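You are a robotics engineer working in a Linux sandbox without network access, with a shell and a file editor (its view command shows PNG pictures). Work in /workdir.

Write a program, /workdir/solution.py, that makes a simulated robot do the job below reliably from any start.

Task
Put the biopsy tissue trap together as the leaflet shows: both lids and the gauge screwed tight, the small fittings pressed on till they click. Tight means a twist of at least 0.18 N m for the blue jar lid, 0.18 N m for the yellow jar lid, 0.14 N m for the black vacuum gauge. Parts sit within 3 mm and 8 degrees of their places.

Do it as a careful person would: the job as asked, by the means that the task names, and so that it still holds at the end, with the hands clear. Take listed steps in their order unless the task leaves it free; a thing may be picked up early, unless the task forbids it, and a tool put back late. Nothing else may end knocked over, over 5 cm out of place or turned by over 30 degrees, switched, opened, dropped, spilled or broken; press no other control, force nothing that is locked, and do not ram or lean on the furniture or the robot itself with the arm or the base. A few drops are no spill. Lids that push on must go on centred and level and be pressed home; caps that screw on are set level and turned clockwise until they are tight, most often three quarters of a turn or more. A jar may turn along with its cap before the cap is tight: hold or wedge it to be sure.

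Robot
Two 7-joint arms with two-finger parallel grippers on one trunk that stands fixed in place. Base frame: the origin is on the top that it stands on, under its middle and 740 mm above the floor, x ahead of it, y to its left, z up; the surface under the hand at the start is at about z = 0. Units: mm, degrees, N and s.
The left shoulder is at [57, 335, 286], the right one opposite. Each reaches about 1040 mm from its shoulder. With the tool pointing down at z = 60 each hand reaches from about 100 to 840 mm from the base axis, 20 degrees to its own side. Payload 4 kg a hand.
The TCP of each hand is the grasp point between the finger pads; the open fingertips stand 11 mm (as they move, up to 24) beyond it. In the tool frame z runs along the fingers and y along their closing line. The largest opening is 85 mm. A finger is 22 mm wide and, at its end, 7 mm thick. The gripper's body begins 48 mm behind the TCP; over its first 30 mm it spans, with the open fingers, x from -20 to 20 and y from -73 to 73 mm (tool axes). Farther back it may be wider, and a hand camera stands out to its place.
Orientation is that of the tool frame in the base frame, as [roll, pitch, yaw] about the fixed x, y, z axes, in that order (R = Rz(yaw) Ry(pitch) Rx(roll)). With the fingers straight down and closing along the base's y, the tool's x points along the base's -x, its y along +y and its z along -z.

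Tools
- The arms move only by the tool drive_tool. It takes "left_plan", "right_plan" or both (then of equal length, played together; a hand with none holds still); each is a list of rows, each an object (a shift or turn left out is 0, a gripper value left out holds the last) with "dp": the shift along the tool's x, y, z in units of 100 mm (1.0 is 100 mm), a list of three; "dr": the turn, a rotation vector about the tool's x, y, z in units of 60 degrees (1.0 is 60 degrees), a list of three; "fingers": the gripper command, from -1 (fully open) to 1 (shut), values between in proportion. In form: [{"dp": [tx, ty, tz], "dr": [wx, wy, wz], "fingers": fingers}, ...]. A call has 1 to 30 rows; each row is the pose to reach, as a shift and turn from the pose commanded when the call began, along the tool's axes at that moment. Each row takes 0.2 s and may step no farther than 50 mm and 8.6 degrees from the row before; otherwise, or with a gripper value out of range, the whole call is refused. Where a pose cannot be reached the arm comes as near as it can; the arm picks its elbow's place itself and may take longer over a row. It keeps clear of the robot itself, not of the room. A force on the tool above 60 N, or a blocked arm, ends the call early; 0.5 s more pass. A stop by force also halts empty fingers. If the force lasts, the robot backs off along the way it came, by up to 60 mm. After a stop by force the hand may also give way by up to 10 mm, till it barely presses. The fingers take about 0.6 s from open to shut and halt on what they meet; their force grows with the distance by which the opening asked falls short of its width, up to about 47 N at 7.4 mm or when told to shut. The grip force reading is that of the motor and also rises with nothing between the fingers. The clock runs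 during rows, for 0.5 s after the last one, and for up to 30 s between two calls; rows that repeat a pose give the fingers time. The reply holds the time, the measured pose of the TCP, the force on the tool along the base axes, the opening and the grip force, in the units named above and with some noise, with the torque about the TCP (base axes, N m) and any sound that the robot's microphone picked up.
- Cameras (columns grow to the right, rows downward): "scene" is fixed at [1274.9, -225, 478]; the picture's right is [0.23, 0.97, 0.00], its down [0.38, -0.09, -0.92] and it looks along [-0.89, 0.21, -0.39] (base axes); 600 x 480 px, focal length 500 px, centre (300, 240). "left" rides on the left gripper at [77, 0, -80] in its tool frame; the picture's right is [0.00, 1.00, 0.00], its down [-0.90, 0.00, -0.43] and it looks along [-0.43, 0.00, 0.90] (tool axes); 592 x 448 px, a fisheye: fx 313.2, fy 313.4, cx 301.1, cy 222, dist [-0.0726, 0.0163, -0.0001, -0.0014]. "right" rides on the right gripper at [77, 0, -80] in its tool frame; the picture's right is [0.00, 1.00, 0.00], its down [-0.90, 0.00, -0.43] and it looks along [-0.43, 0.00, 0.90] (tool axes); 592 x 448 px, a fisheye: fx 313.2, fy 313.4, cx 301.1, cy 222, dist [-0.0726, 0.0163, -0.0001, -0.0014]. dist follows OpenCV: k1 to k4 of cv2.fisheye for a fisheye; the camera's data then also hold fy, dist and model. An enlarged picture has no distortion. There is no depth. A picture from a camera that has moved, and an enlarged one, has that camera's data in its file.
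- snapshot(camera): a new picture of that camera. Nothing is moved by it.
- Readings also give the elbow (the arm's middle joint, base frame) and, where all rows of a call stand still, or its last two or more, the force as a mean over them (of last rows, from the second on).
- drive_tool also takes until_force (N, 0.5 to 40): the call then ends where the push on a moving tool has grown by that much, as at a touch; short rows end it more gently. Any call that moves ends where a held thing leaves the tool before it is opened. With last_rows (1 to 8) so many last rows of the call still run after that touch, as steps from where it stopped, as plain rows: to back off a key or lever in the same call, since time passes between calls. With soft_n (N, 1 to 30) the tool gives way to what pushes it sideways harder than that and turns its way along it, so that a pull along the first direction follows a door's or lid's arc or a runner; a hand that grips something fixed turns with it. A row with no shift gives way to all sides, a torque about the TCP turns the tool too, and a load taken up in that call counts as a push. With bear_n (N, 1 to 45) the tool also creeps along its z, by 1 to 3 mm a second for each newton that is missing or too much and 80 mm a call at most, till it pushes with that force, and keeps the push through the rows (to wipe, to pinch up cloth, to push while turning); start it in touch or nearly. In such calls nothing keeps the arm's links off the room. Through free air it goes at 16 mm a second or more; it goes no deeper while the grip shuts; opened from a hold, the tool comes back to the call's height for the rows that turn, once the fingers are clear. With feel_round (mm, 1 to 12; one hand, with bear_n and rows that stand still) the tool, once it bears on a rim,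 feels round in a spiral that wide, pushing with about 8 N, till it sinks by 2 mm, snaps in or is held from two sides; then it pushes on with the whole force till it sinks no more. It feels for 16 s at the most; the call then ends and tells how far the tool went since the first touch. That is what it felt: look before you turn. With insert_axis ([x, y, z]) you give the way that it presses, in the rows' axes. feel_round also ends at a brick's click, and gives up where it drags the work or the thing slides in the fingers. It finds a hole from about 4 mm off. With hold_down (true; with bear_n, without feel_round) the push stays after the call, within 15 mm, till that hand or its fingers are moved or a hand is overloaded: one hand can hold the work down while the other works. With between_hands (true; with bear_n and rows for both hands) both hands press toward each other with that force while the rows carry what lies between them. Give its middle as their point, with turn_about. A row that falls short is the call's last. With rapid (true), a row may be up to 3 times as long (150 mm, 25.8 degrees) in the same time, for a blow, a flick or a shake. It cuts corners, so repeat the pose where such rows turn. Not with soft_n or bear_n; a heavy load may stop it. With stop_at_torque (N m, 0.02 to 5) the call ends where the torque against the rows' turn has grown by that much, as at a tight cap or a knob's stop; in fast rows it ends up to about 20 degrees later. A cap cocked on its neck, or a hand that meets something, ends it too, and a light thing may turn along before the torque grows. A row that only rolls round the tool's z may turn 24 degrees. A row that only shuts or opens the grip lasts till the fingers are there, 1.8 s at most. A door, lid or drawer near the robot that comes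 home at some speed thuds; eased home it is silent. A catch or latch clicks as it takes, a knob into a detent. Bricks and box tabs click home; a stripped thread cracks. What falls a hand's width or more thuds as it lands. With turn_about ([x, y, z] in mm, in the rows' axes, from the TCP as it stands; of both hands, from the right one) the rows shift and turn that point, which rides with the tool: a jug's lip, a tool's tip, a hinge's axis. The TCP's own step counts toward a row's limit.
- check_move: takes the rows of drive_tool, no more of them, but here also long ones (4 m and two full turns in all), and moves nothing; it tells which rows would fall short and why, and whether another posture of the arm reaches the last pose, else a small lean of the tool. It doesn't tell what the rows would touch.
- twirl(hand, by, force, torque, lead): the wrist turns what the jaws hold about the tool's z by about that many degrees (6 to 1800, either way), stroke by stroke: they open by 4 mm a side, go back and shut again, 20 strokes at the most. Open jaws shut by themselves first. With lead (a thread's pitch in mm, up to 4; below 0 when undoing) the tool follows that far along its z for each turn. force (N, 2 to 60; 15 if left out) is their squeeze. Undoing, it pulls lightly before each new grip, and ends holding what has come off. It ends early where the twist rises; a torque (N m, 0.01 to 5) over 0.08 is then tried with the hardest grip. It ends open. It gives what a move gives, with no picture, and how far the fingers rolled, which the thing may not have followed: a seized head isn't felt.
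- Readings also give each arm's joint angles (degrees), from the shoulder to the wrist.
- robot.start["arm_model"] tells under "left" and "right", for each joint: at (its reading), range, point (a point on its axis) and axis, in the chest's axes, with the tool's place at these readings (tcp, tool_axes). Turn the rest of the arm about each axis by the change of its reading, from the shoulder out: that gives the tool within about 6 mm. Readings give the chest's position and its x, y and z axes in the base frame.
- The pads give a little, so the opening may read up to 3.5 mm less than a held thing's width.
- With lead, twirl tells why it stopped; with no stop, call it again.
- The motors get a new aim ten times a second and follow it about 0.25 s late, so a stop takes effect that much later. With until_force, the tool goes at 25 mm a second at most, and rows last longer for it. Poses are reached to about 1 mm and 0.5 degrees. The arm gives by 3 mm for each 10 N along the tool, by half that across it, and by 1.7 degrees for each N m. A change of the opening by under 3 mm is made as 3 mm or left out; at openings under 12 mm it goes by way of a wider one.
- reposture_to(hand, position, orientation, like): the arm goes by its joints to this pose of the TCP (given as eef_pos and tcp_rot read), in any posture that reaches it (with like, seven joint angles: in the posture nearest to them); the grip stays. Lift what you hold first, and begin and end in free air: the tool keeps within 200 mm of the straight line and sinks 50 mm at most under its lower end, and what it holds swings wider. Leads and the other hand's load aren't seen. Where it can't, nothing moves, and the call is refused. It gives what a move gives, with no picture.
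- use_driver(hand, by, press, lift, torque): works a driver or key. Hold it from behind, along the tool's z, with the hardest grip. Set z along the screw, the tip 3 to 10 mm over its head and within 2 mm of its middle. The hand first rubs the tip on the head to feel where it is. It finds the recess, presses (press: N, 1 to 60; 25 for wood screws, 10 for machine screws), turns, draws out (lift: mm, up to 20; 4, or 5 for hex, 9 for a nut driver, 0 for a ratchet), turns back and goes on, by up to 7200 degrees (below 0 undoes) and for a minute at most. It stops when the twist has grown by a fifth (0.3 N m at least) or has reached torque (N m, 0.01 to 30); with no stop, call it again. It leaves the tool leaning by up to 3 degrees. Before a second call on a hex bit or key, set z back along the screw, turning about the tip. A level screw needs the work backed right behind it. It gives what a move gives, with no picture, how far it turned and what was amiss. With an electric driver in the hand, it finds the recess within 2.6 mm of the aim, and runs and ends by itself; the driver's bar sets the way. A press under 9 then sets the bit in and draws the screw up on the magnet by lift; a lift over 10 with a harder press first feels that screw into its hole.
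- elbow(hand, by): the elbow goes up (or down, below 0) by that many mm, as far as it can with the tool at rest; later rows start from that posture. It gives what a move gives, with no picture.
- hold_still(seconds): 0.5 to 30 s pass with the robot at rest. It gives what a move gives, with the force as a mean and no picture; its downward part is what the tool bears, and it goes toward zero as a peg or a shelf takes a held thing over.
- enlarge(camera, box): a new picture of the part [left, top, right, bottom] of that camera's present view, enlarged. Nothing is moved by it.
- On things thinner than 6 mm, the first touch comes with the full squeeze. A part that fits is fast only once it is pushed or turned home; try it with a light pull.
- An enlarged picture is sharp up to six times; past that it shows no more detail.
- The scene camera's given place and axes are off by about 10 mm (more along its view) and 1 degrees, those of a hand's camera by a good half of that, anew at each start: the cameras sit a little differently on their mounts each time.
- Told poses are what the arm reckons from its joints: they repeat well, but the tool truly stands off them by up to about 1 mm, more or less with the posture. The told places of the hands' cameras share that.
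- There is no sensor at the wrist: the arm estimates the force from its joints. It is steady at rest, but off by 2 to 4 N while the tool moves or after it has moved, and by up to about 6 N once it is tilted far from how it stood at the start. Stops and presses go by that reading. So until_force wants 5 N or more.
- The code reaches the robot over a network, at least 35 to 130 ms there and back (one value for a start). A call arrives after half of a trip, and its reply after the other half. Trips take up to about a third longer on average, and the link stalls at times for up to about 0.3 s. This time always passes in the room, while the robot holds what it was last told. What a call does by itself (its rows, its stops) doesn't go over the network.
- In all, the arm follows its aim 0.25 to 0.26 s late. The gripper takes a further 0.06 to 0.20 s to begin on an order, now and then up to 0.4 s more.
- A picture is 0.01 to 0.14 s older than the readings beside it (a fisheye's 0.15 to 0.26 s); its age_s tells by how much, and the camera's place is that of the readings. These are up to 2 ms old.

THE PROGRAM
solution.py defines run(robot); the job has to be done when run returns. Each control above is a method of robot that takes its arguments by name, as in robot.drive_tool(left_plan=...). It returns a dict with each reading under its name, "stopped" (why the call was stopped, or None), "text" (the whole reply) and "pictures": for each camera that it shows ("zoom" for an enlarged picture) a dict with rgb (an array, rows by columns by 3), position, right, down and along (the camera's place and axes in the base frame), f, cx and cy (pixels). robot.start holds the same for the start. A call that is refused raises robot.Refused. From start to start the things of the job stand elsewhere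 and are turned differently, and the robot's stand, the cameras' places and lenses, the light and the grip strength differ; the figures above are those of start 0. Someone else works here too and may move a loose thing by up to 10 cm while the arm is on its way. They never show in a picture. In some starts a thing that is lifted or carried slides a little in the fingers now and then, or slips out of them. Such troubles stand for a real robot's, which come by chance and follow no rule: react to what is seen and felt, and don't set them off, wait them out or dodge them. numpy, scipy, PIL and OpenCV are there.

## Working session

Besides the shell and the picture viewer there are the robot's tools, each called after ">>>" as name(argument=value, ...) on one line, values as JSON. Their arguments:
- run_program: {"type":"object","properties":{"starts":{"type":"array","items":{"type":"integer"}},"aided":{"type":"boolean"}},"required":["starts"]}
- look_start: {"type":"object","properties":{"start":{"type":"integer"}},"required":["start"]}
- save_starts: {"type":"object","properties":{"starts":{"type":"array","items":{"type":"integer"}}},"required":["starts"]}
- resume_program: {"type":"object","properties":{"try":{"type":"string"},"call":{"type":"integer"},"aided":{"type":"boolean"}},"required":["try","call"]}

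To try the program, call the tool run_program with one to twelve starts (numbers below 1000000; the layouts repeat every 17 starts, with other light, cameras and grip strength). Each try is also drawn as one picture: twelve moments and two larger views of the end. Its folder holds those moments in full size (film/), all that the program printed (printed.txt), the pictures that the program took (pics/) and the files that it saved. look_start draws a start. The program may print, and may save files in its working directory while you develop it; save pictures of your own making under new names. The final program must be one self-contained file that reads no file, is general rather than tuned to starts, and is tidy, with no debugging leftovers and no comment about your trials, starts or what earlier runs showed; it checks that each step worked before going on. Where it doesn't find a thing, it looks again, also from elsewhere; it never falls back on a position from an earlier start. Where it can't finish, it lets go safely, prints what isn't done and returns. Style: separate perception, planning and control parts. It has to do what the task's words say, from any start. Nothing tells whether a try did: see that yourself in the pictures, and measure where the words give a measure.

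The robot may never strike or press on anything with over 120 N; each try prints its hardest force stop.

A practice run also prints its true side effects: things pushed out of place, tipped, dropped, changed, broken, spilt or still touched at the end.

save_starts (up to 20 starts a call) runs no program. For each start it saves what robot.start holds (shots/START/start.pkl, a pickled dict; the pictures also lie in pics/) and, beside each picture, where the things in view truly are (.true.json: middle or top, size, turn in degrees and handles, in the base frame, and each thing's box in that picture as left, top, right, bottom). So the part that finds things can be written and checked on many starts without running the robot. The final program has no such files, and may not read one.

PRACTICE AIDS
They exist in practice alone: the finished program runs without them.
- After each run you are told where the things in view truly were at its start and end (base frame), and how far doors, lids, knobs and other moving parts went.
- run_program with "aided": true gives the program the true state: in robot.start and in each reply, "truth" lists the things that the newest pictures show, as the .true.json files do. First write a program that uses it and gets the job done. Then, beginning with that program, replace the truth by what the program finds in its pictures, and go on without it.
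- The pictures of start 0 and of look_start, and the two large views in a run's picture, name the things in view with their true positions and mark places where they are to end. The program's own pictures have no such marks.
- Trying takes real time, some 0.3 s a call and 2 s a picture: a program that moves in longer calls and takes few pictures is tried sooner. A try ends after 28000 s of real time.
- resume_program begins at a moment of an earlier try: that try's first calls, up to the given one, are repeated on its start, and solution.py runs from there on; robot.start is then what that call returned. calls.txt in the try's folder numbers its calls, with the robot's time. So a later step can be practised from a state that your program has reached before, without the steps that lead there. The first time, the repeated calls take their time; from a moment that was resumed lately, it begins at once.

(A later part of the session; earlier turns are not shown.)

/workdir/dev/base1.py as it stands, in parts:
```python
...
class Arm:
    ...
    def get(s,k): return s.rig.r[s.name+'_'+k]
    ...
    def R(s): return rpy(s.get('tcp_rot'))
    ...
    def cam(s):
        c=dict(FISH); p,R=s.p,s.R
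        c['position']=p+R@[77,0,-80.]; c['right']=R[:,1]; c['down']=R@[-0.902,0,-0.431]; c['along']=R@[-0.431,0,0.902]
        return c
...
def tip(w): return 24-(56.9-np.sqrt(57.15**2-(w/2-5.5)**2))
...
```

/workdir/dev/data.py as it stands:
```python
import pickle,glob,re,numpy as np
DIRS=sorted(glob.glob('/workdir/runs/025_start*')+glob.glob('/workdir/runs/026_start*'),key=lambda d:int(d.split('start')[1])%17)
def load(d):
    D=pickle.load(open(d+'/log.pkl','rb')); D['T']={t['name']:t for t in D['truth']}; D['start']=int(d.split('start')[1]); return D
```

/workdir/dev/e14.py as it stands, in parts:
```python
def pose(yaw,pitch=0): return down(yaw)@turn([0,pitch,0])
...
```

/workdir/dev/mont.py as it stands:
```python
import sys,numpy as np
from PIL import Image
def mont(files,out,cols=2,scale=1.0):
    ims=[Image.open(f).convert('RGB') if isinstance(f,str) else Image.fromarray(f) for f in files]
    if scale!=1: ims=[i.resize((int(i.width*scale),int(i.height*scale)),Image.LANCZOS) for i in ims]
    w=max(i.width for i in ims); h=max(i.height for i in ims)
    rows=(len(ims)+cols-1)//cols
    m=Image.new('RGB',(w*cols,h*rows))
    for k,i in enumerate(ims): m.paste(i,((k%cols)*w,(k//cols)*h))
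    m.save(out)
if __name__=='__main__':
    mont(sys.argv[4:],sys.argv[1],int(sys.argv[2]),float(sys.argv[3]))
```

```bash
cd /workdir && cat > /tmp/c1.py <<'E'
import sys; sys.path.insert(0,'dev')
from data import *
import cv2
np.set_printoptions(precision=2,suppress=True,linewidth=200)
def proj(cam,P):
    A=np.array([cam['right'],cam['down'],cam['along']])
    q=(np.atleast_2d(P)-np.array(cam['position']))@A.T
    return np.c_[cam['f']*q[:,0]/q[:,2]+cam['cx'],cam['f']*q[:,1]/q[:,2]+cam['cy']]
for d in DIRS:
    D=load(d); out=[]
    for hand in ('left','right'):
        rs=[]
        for l in D['log']:
            if l['tag']!='tile' or l['hand']!=hand: continue
            im=cv2.blur(l['pic']['rgb'],(5,5))[::4,::4].reshape(-1,3).astype(float)+1
            a=np.log(im[:,0]/im[:,1]); b=np.log(im[:,2]/im[:,1])
            m=(a<-.12)&(a>-.55)&(b<.2)&(b>-.35)&(im[:,1]>90)&(b-a>.02)
            if m.mean()>.15: rs.append([np.median(a[m]),np.median(b[m]),np.median(im[m,1])])
        rs=np.array(rs); out.append(f"{hand[0]} {np.median(rs,0)} {rs.std(0)}")
    print(D['start'],*out)
E
python3 /tmp/c1.py
```

```text
0 l [ -0.23  -0.02 198.  ] [ 0.    0.   10.43] r [ -0.27   0.01 198.  ] [ 0.    0.   12.19]
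18 l [ -0.31  -0.06 137.5 ] [0.01 0.   7.91] r [ -0.3   -0.05 159.  ] [0.01 0.   9.3 ]
2 l [ -0.22  -0.05 177.  ] [ 0.01  0.   12.  ] r [ -0.2   -0.03 169.  ] [ 0.    0.   11.97]
20 l [ -0.2   -0.12 130.  ] [0.   0.   2.13] r [ -0.2   -0.11 143.  ] [0.   0.01 3.53]
21 l [ -0.24  -0.07 172.  ] [0.01 0.   7.36] r [ -0.21  -0.08 153.  ] [ 0.01  0.   10.15]
22 l [ -0.19  -0.07 161.  ] [0.   0.   6.78] r [ -0.19  -0.08 149.  ] [0.   0.   7.87]
23 l [ -0.19  -0.12 174.  ] [0.01 0.   8.14] r [ -0.18  -0.1  173.  ] [ 0.01  0.   12.71]
24 l [ -0.18   0.14 159.  ] [ 0.07  0.04 16.47] r [ -0.24  -0.01 172.  ] [0.   0.   4.16]
25 l [ -0.21  -0.13 119.5 ] [0.01 0.   3.35] r [ -0.24  -0.1  142.  ] [0.01 0.   5.44]
26 l [ -0.26  -0.06 166.  ] [0.   0.   8.46] r [ -0.23  -0.05 184.5 ] [0.   0.   7.81]
27 l [ -0.21  -0.05 162.5 ] [0.   0.   8.58] r [ -0.23  -0.06 175.  ] [ 0.    0.01 11.65]
28 l [ -0.17  -0.1  163.5 ] [0.  0.  7.1] r [ -0.15  -0.08 163.  ] [0.   0.   6.48]
29 l [ -0.2   -0.11 179.5 ] [0.   0.   6.42] r [ -0.18  -0.13 176.  ] [ 0.    0.   11.35]
30 l [ -0.19  -0.11 154.5 ] [0.   0.   3.02] r [ -0.25  -0.08 151.  ] [0.   0.01 6.63]
31 l [ -0.19  -0.1  141.  ] [0.   0.   8.95] r [ -0.22  -0.08 142.  ] [0.   0.01 6.17]
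```

```bash
mkdir -p /workdir/src && cd /workdir && cat > src/a_geometry.py <<'E'
"""Puts the biopsy tissue trap together with a two-armed robot.

The file has five parts: geometry, models of the things, perception, planning and control,
followed by the job that ties them together. Units are mm, degrees and N throughout.
"""
from dataclasses import dataclass, field
from functools import cached_property

import cv2
import numpy as np
from scipy.spatial import ConvexHull
from scipy.spatial.transform import Rotation


class Trouble(Exception):
    """A step did not work out; it may be tried again."""


# ======================================================================================
# Geometry
# ======================================================================================

UP = np.array([0.0, 0.0, 1.0])


def turn(x=0.0, y=0.0, z=0.0):
    """The rotation matrix of a rotation vector."""
    return Rotation.from_rotvec([x, y, z], degrees=True).as_matrix()


def turn_of(matrix):
    """The rotation vector of a rotation matrix."""
    return Rotation.from_matrix(matrix).as_rotvec(degrees=True)


def wrap(angle):
    return (angle + 180.0) % 360.0 - 180.0


def norm(vectors):
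    return np.linalg.norm(vectors, axis=-1)


def unit(vectors):
    return vectors / (norm(vectors)[..., None] + 1e-12)


def bearing(vector):
    """The direction of a vector as seen from above."""
    return np.degrees(np.arctan2(vector[1], vector[0]))


def heading(angle):
    """The level unit vector with that bearing."""
    return turn(z=angle)[:, 0]


def lattice(*axes):
    """All combinations of the values on the axes, one per row."""
    return np.stack(np.meshgrid(*axes, indexing="ij"), -1).reshape(-1, len(axes)).astype(float)


def spread(low, high, step):
    """The middles of equal pieces, at most a step long, that fill an interval."""
    count = max(1, int(np.ceil((high - low) / step)))
    return low + (high - low) * (np.arange(count) + 0.5) / count


class Pose:
    """A rigid placement with rotation R and position p; `@` applies it to poses or points."""

    def __init__(self, R=None, p=(0, 0, 0)):
        self.R = np.eye(3) if R is None else np.array(R, float)
        self.p = np.array(p, float)

    def __matmul__(self, other):
        if isinstance(other, Pose):
            return Pose(self.R @ other.R, self.R @ other.p + self.p)
        return np.asarray(other, float) @ self.R.T + self.p

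    @property
    def inverse(self):
        return Pose(self.R.T, -self.R.T @ self.p)

    @property
    def axis(self):
        return self.R[:, 2]

    @property
    def tilt(self):
        """The angle between the z axis and the vertical."""
        return np.degrees(np.arccos(np.clip(self.R[2, 2], -1, 1)))

    def shifted(self, shift):
        return Pose(self.R, self.p + shift)

    def raised(self, height):
        return self.shifted(height * UP)

    def turned(self, rotation, about):
        """This pose, turned about a point of the outer frame."""
        return Pose(rotation @ self.R, about + rotation @ (self.p - about))

    def nudged(self, change, about=(0, 0, 0)):
        """This pose after a shift and a turn (six numbers) in its own axes."""
        return self @ Pose().turned(turn(*change[3:]), np.array(about, float)).shifted(change[:3])


class Lathe:
    """A solid of revolution; its profile lists (radius, height, colour of the next stretch)."""

    GRAIN = 0.1

    def __init__(self, profile, pose=Pose(), clear=False, creases=True):
        self.profile = np.array([corner[:2] for corner in profile], float)
        self.colours = [corner[2] if len(corner) > 2 else None for corner in profile]
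        self.pose, self.clear, self.creases = pose, clear, creases

    def stretches(self):
        return zip(self.profile, self.profile[1:], self.colours)

    @staticmethod
    def _swept(radius, height, angle):
        return np.stack(np.broadcast_arrays(
            radius * np.cos(angle), radius * np.sin(angle), height), -1)

    def outline(self, eye, step):
        """Points on the creases and silhouettes seen from the eye, and their directions."""
        eye = self.pose.inverse @ eye
        points, tangents = [np.zeros((0, 3))], [np.zeros((0, 3))]
        for radius, height in self.profile[self.profile[:, 0] > 0] if self.creases else ():
            angles = spread(0, 2 * np.pi, min(step / radius, 0.8))
            points.append(self._swept(radius, height, angles))
            tangents.append(self._swept(1, 0, angles + np.pi / 2))
        for (r0, z0), (r1, z1), _ in self.stretches():
            if z1 - z0 < 1.5:
                continue
            slope = (r1 - r0) / (z1 - z0)
            cosine = (r0 + slope * (eye[2] - z0)) / (norm(eye[:2]) + 1e-9)
            heights = spread(z0, z1, step)
            for side in (-1, 1) if abs(cosine) < 1 else ():
                angle = np.arctan2(eye[1], eye[0]) + side * np.arccos(cosine)
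                points.append(self._swept(r0 + slope * (heights - z0), heights, angle))
                tangents.append(self._swept(slope + 0 * heights, 1, angle))
        return self.pose @ np.vstack(points), np.vstack(tangents) @ self.pose.R.T

    def skin(self, step):
        """Patches of surface points, each with its normals and its colour."""
        for start, end, colour in self.stretches():
            along = unit(end - start)
            for way in spread(0, norm(end - start), step):
                radius, height = start + way * along
                angles = spread(0, 2 * np.pi, step / max(radius, 1))
                yield (self.pose @ self._swept(radius, height, angles),
                       self._swept(along[1], -along[0], angles) @ self.pose.R.T, colour)

    @cached_property
    def _section(self):
        corners = np.vstack([self.profile, self.profile[[-1, 0]] * [0, 1] - [1, 0]])
        corners = np.round((corners - [0, self.profile[:, 1].min() - 1]) / self.GRAIN)
        section = np.zeros(corners.max(0)[::-1].astype(int) + 5, np.uint8)
        cv2.fillPoly(section, [corners.astype(np.int32)], 1)
        return cv2.erode(section, np.ones((3, 3))) > 0

    def blocks(self, points, eye):
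        """Whether this solid lies between each point and the eye."""
        if self.clear:
            return np.zeros(len(points), bool)
        points, eye = self.pose.inverse @ points, self.pose.inverse @ eye
        ways = np.r_[np.arange(0.4, 4, 0.5), np.arange(4, 100, 1.8)]
        probes = points[:, None] + unit(eye - points)[:, None] * ways[:, None]
        rows = (probes[..., 2] - self.profile[:, 1].min() + 1) / self.GRAIN + 0.5
        columns = np.hypot(probes[..., 0], probes[..., 1]) / self.GRAIN + 0.5
        height, width = self._section.shape
        return self._section[np.clip(rows, 0, height - 1).astype(int),
                             np.minimum(columns, width - 1).astype(int)].any(1)


class Block:
    """A cuboid, given by its extent along each of its axes."""

    def __init__(self, x, y, z, colour=None, pose=Pose()):
        self.low, self.high = np.sort(np.array([x, y, z], float)).T
        self.colour, self.pose = colour, pose

    def _grid(self, step, spanned, ends):
        return lattice(*[spread(self.low[k], self.high[k], step) if k in spanned else ends(k)
                         for k in range(3)])

    def outline(self, eye, step):
        edges = [self._grid(step, [k], lambda j: [self.low[j], self.high[j]]) for k in range(3)]
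        tangents = np.repeat(self.pose.R.T, [len(edge) for edge in edges], axis=0)
        return self.pose @ np.vstack(edges), tangents

    def skin(self, step):
        for k in range(3):
            for side, end in ((-1, self.low[k]), (1, self.high[k])):
                face = self._grid(step, {0, 1, 2} - {k}, lambda _: [end])
                yield self.pose @ face, face * 0 + side * self.pose.R[:, k], self.colour

    def blocks(self, points, eye):
        points, eye = self.pose.inverse @ points, self.pose.inverse @ eye
        rays = eye - points + 1e-9
        near, far = (self.low + 0.1 - points) / rays, (self.high - 0.1 - points) / rays
        return (np.maximum(np.minimum(near, far).max(-1), 0)
                < np.minimum(np.maximum(near, far).min(-1), 1))


class Shape:
    """A rigid thing made of lathes and blocks. `grain` is the spacing of its sample points."""

    def __init__(self, *solids, grain=2.5):
        self.solids, self.grain = solids, grain
        patches = [patch for solid in solids for patch in solid.skin(grain)]
        self.points = np.vstack([patch[0] for patch in patches])
        self.normals = np.vstack([patch[1] for patch in patches])
        self.colours = np.concatenate([[patch[2] or ""] * len(patch[0]) for patch in patches])
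        self.middle = (self.points.min(0) + self.points.max(0)) / 2
        self.height = self.points[:, 2].max()
        self.radius = norm(self.points - self.middle).max()

    def blocks(self, points, eye):
        return np.any([solid.blocks(points, eye) for solid in self.solids], axis=0)

    def outline(self, eye, step):
        """The edge points that the shape does not hide itself, and their directions."""
        points, tangents = map(np.vstack, zip(*[s.outline(eye, step) for s in self.solids]))
        shown = ~self.blocks(points, eye)
        return points[shown], tangents[shown]

    def coloured_spots(self, eye, count=90):
        """Some surface points of known colour that face the eye, and their colours."""
        facing = (unit(eye - self.points) * self.normals).sum(1) > 0.35
        chosen = np.flatnonzero(facing & (self.colours != ""))
        chosen = chosen[::max(1, len(chosen) // count)]
        chosen = chosen[~self.blocks(self.points[chosen], eye)]
        return self.points[chosen], self.colours[chosen]
E
cat > /tmp/c2.py <<'E'
import sys; sys.path.insert(0,'dev')
from data import *
from mont import mont
import cv2
def proj(cam,P):
    A=np.array([cam['right'],cam['down'],cam['along']])
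    q=(np.atleast_2d(P)-np.array(cam['position']))@A.T
    return np.c_[cam['f']*q[:,0]/q[:,2]+cam['cx'],cam['f']*q[:,1]/q[:,2]+cam['cy']]
D=pickle.load(open('runs/006_start0/log.pkl','rb'))
ims=[];seen={}
for l in D['log']:
    seen[l['tag']]=seen.get(l['tag'],0)+1
    if seen[l['tag']]<=2 and l['pic'].get('model')!='fisheye': ims.append(l['pic']['rgb'])
print(seen)
mont(ims,'/tmp/a.png',6,.5)
E
python3 /tmp/c2.py
```

```text
{'stand': 12, 'collecting jar': 3, 'overflow jar': 3, 'green tissue basket': 3, 'white float cage': 3, 'blue jar lid': 3, 'yellow jar lid': 2, 'orange float': 3, 'white air filter': 3, 'silver hose barb': 3, 'black vacuum gauge': 3, 'red regulator knob': 3, 'brass silencer': 3, 'purple check valve': 3, 'grey link pipe': 3, 'hand': 4}
```

View /tmp/a.png

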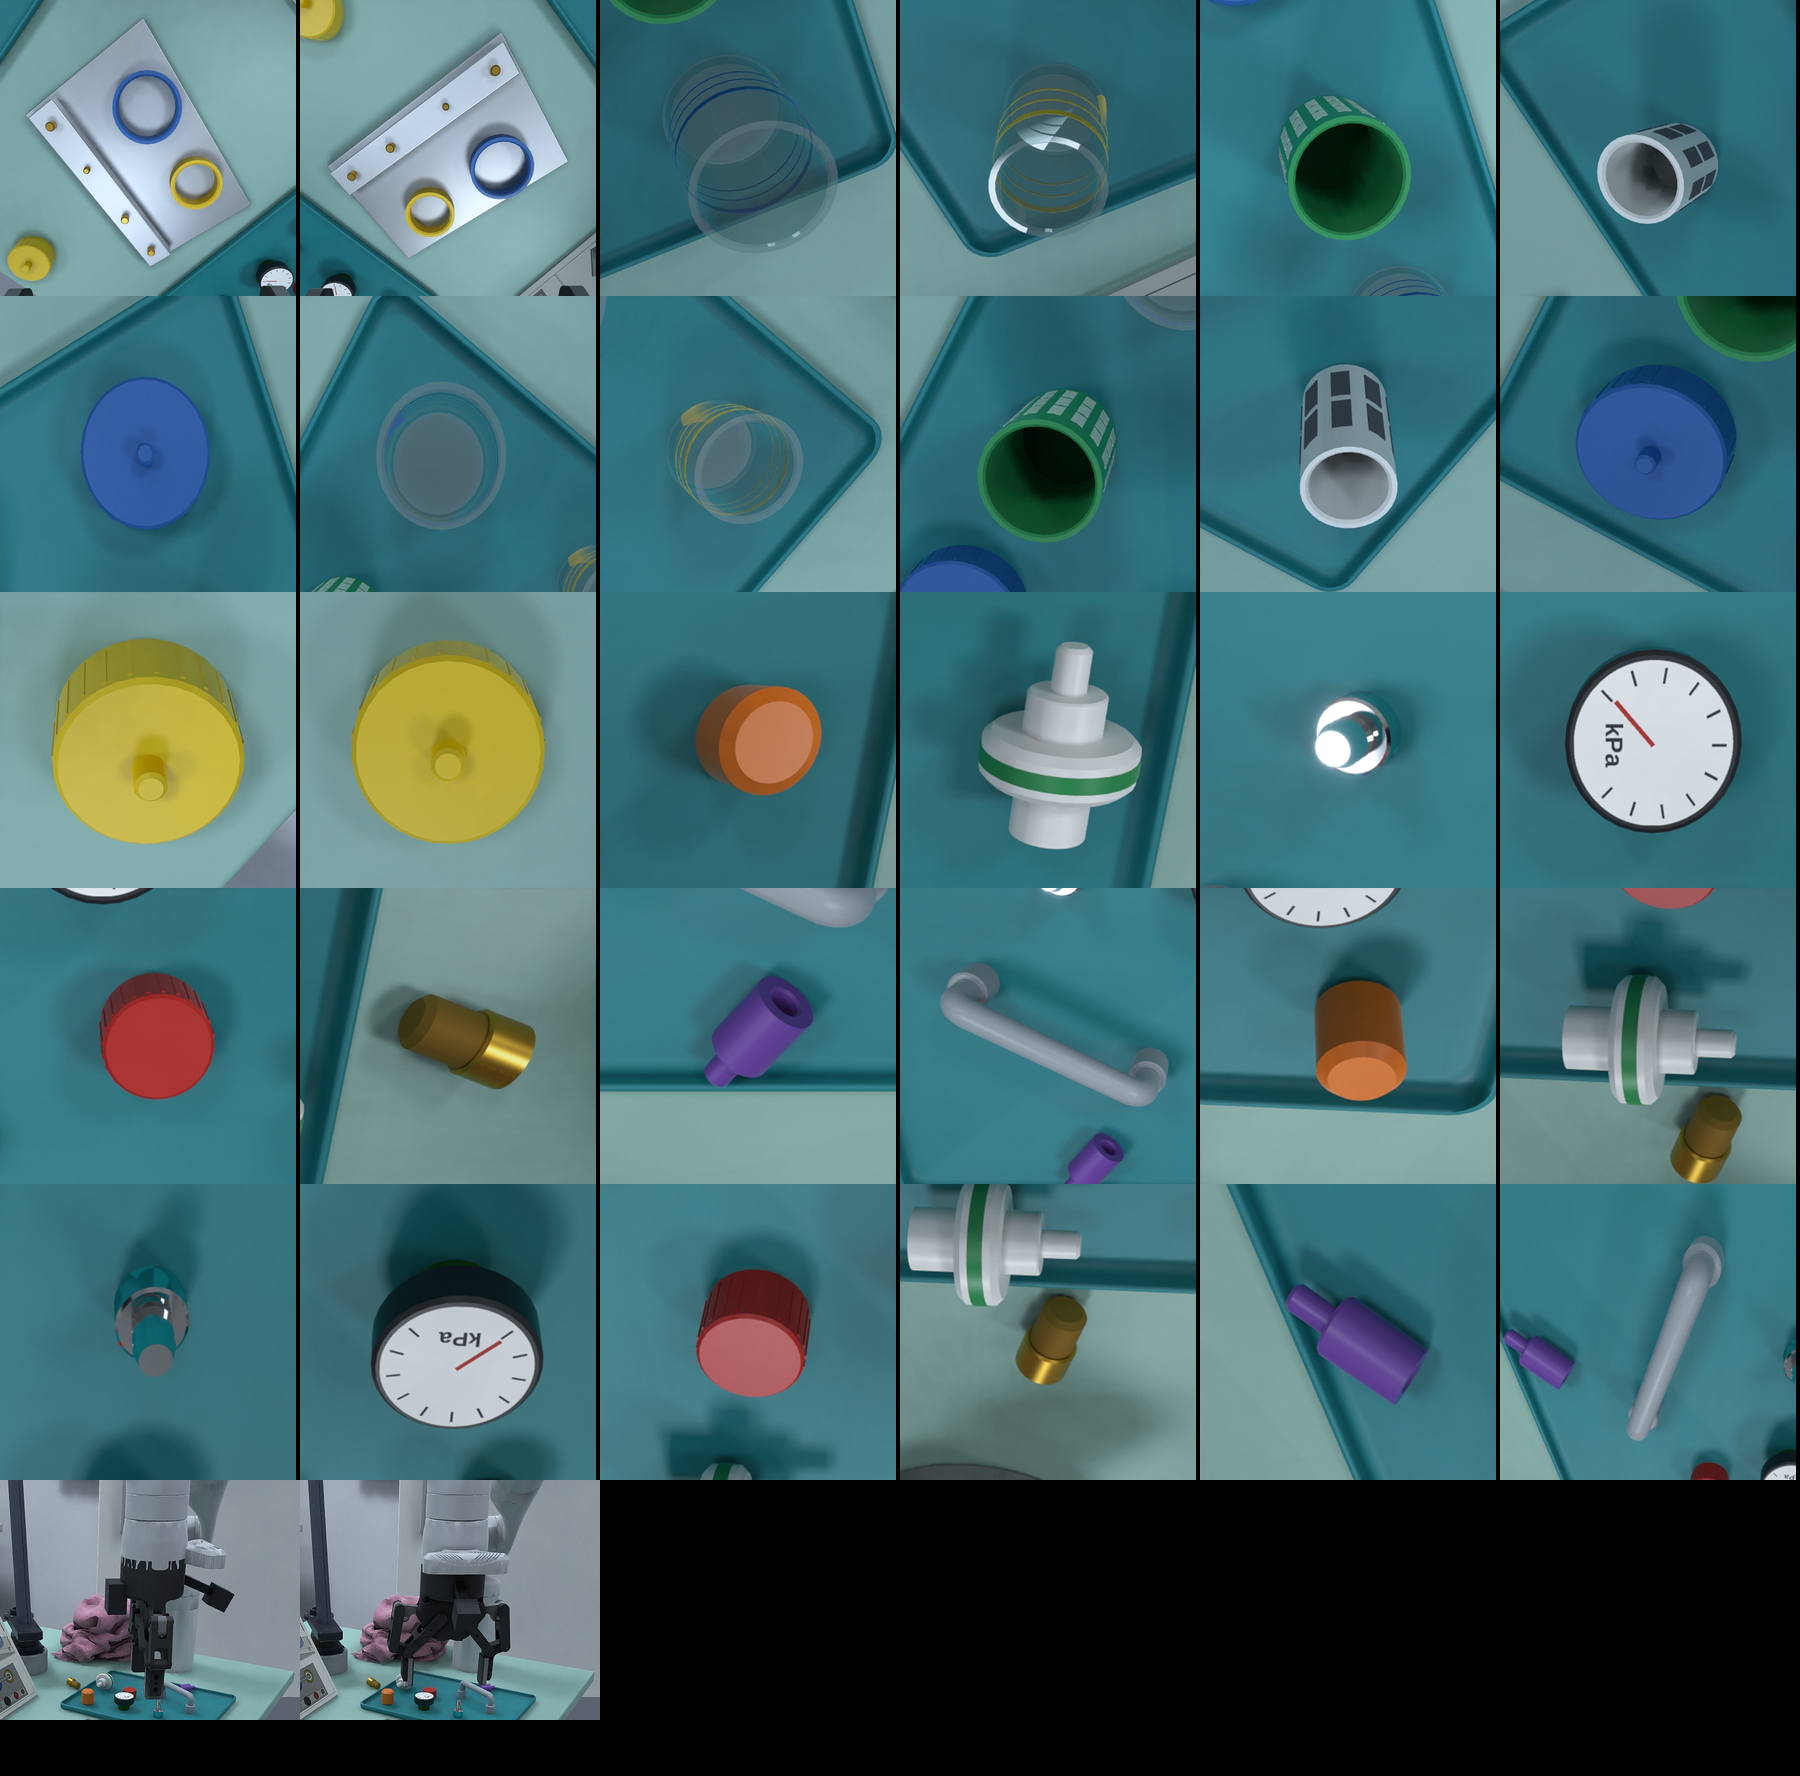

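```bash
cd /workdir && wc -l src/*.py && cat > src/b_models.py <<'E'


# ======================================================================================
# Models of the things
# ======================================================================================

TRAY_HALF = np.array([110.0, 140.0])
TRAY_FLOOR, TRAY_RIM = 4.0, 12.0
STUD_Y, STUD_TOP, BAR_TOP = -46.0, 31.0, 22.0
BLUE_X, YELLOW_X, RING_Y = -42.0, 42.0, 30.0
BARB_X, GAUGE_X, KNOB_X, SILENCER_X = -78.0, -30.0, 30.0, 76.0


def socket(radius, colour):
    """The start of a profile: the underside of a fitting, with its bore."""
    return [(0, 9), (4.2, 9), (4.2, 0, colour), (radius, 0, colour)]


def spigot(foot, top, colour, radius=4.0):
    """The end of a profile: a pin with a bevelled tip."""
    return [(radius, foot, colour), (radius, top - 1, colour), (radius - 1, top, colour), (0, top)]


def jar_shape(radius, height):
    wall = [(0, 0), (radius, 0), (radius, height), (radius - 3.3, height)]
    stripes = [Lathe([(radius, z), (radius, z + 0.1)][:1], clear=True) for z in (21.7, 29.7, 39.0)]
    return Shape(Lathe(wall, clear=True), *stripes, grain=3.0)


def cup_shape(radius, inside, height, colour):
    return Shape(Lathe([(0, 0, colour), (radius, 0), (radius, height - 8, colour),
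                        (radius, height, colour), (inside, height, colour),
                        (inside, height - 15), (inside, 3), (0, 3)], smooth=(2, 5)), grain=3.0)


def lid_shape(radius, colour):
    return Shape(Lathe([(0, 18), (radius - 2.7, 18), (radius - 2.7, 0, colour), (radius, 0, colour),
                        (radius, 20.5, colour), (radius - 1.5, 22, colour)]
                       + spigot(22, 31, colour)))


def pipe_shape():
    def tube(start, end):
        along = np.subtract(end, start).astype(float)
        lean = turn(x=-np.degrees(np.arctan2(along[1], along[2])))
        return Lathe([(0, 0), (6, 0, "grey"), (6, norm(along)), (0, norm(along))],
                     Pose(lean, start), smooth=(1, 2))

    solids = [tube((0, -35, 34), (0, 35, 34))]
    for side in (-1, 1):
        solids += [Lathe(socket(8.5, "grey") + [(8.5, 16, "grey"), (6, 16), (0, 16)],
                         Pose(p=(0, 42 * side, 0))),
                   tube((0, 42 * side, 16), (0, 42 * side, 28)),
                   tube((0, 41 * side, 29), (0, 37 * side, 33))]
    return Shape(*solids)


def stand_shape():
    solids = [Block((-100, 100), (-66, 66), (0, 6)), Block((-94, 94), (-59.3, -32.8), (6, BAR_TOP))]
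    for x, outside, colour in ((BLUE_X, 29.95, "blue"), (YELLOW_X, 24.9, "yellow")):
        inside = outside - 4.38
        solids.append(Lathe([(inside, 6), (outside, 6, colour), (outside, 22, colour),
                             (inside + 1.5, 22, colour), (inside, 20.5, colour), (inside, 6)],
                            Pose(p=(x, RING_Y, 0)), smooth=(5,)))
    for x, radius in ((BARB_X, 4), (GAUGE_X, 3), (KNOB_X, 4), (SILENCER_X, 4)):
        solids.append(Lathe(spigot(BAR_TOP, STUD_TOP, None, radius), Pose(p=(x, STUD_Y, 0))))
    return Shape(*solids, grain=3.0)


STAND = stand_shape()
E
sed -i 's/def __init__(self, profile, pose=Pose(), clear=False, creases=True):/def __init__(self, profile, pose=Pose(), clear=False, smooth=()):/; s/self.pose, self.clear, self.creases = pose, clear, creases/self.pose, self.clear = pose, clear\n        self.creases = [corner for k, corner in enumerate(self.profile)\n                        if corner[0] > 0 and k not in smooth]/; s/for radius, height in self.profile\[self.profile\[:, 0\] > 0\] if self.creases else ():/for radius, height in self.creases:/' src/a_geometry.py
cat > /tmp/c3.py <<'E'
import sys; sys.path.insert(0,'dev')
from data import *
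from mont import mont
import cv2
from scipy.optimize import least_squares
def proj(cam,P):
    A=np.array([cam['right'],cam['down'],cam['along']])
    q=(np.atleast_2d(P)-np.array(cam['position']))@A.T
    return np.c_[cam['f']*q[:,0]/q[:,2]+cam['cx'],cam['f']*q[:,1]/q[:,2]+cam['cy']]
# crops round each part, white balanced
rows=[]
for d in DIRS[::2]:
    D=load(d); G={}
    for hand in ('left','right'):
        px=np.vstack([cv2.blur(l['pic']['rgb'],(5,5))[::6,::6].reshape(-1,3) for l in D['log'] if l['hand']==hand and l['tag']=='tile']).astype(float)+1
        a,b=np.log(px[:,0]/px[:,1]),np.log(px[:,2]/px[:,1]); m=((a+b)/2<-.06)&((a+b)/2>-.26)&(a>-.6)
        G[hand]=np.array([.8,1,.93])*170/np.median(px[m],0)
    for n,t in D['T'].items():
        if 'tray' in n or 'leaf' in n: continue
        c=np.array(t['centre']); best=None
        for l in D['log']:
            if l['tag']!='tile': continue
            u=proj(l['pic'],c)[0]; mg=min(u.min(),(592-u).min())
            if mg>45 and (best is None or np.random.rand()<.4): best=(l,u)
        l,u=best; im=np.clip(l['pic']['rgb']*G[l['hand']],0,255).astype(np.uint8); u=u.astype(int)
        rows.append(cv2.resize(im[u[1]-45:u[1]+45,u[0]-45:u[0]+45],None,fx=1.4,fy=1.4))
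mont(rows,'/tmp/a.png',15)
E
python3 /tmp/c3.py
```

```text
237 src/a_geometry.py
```

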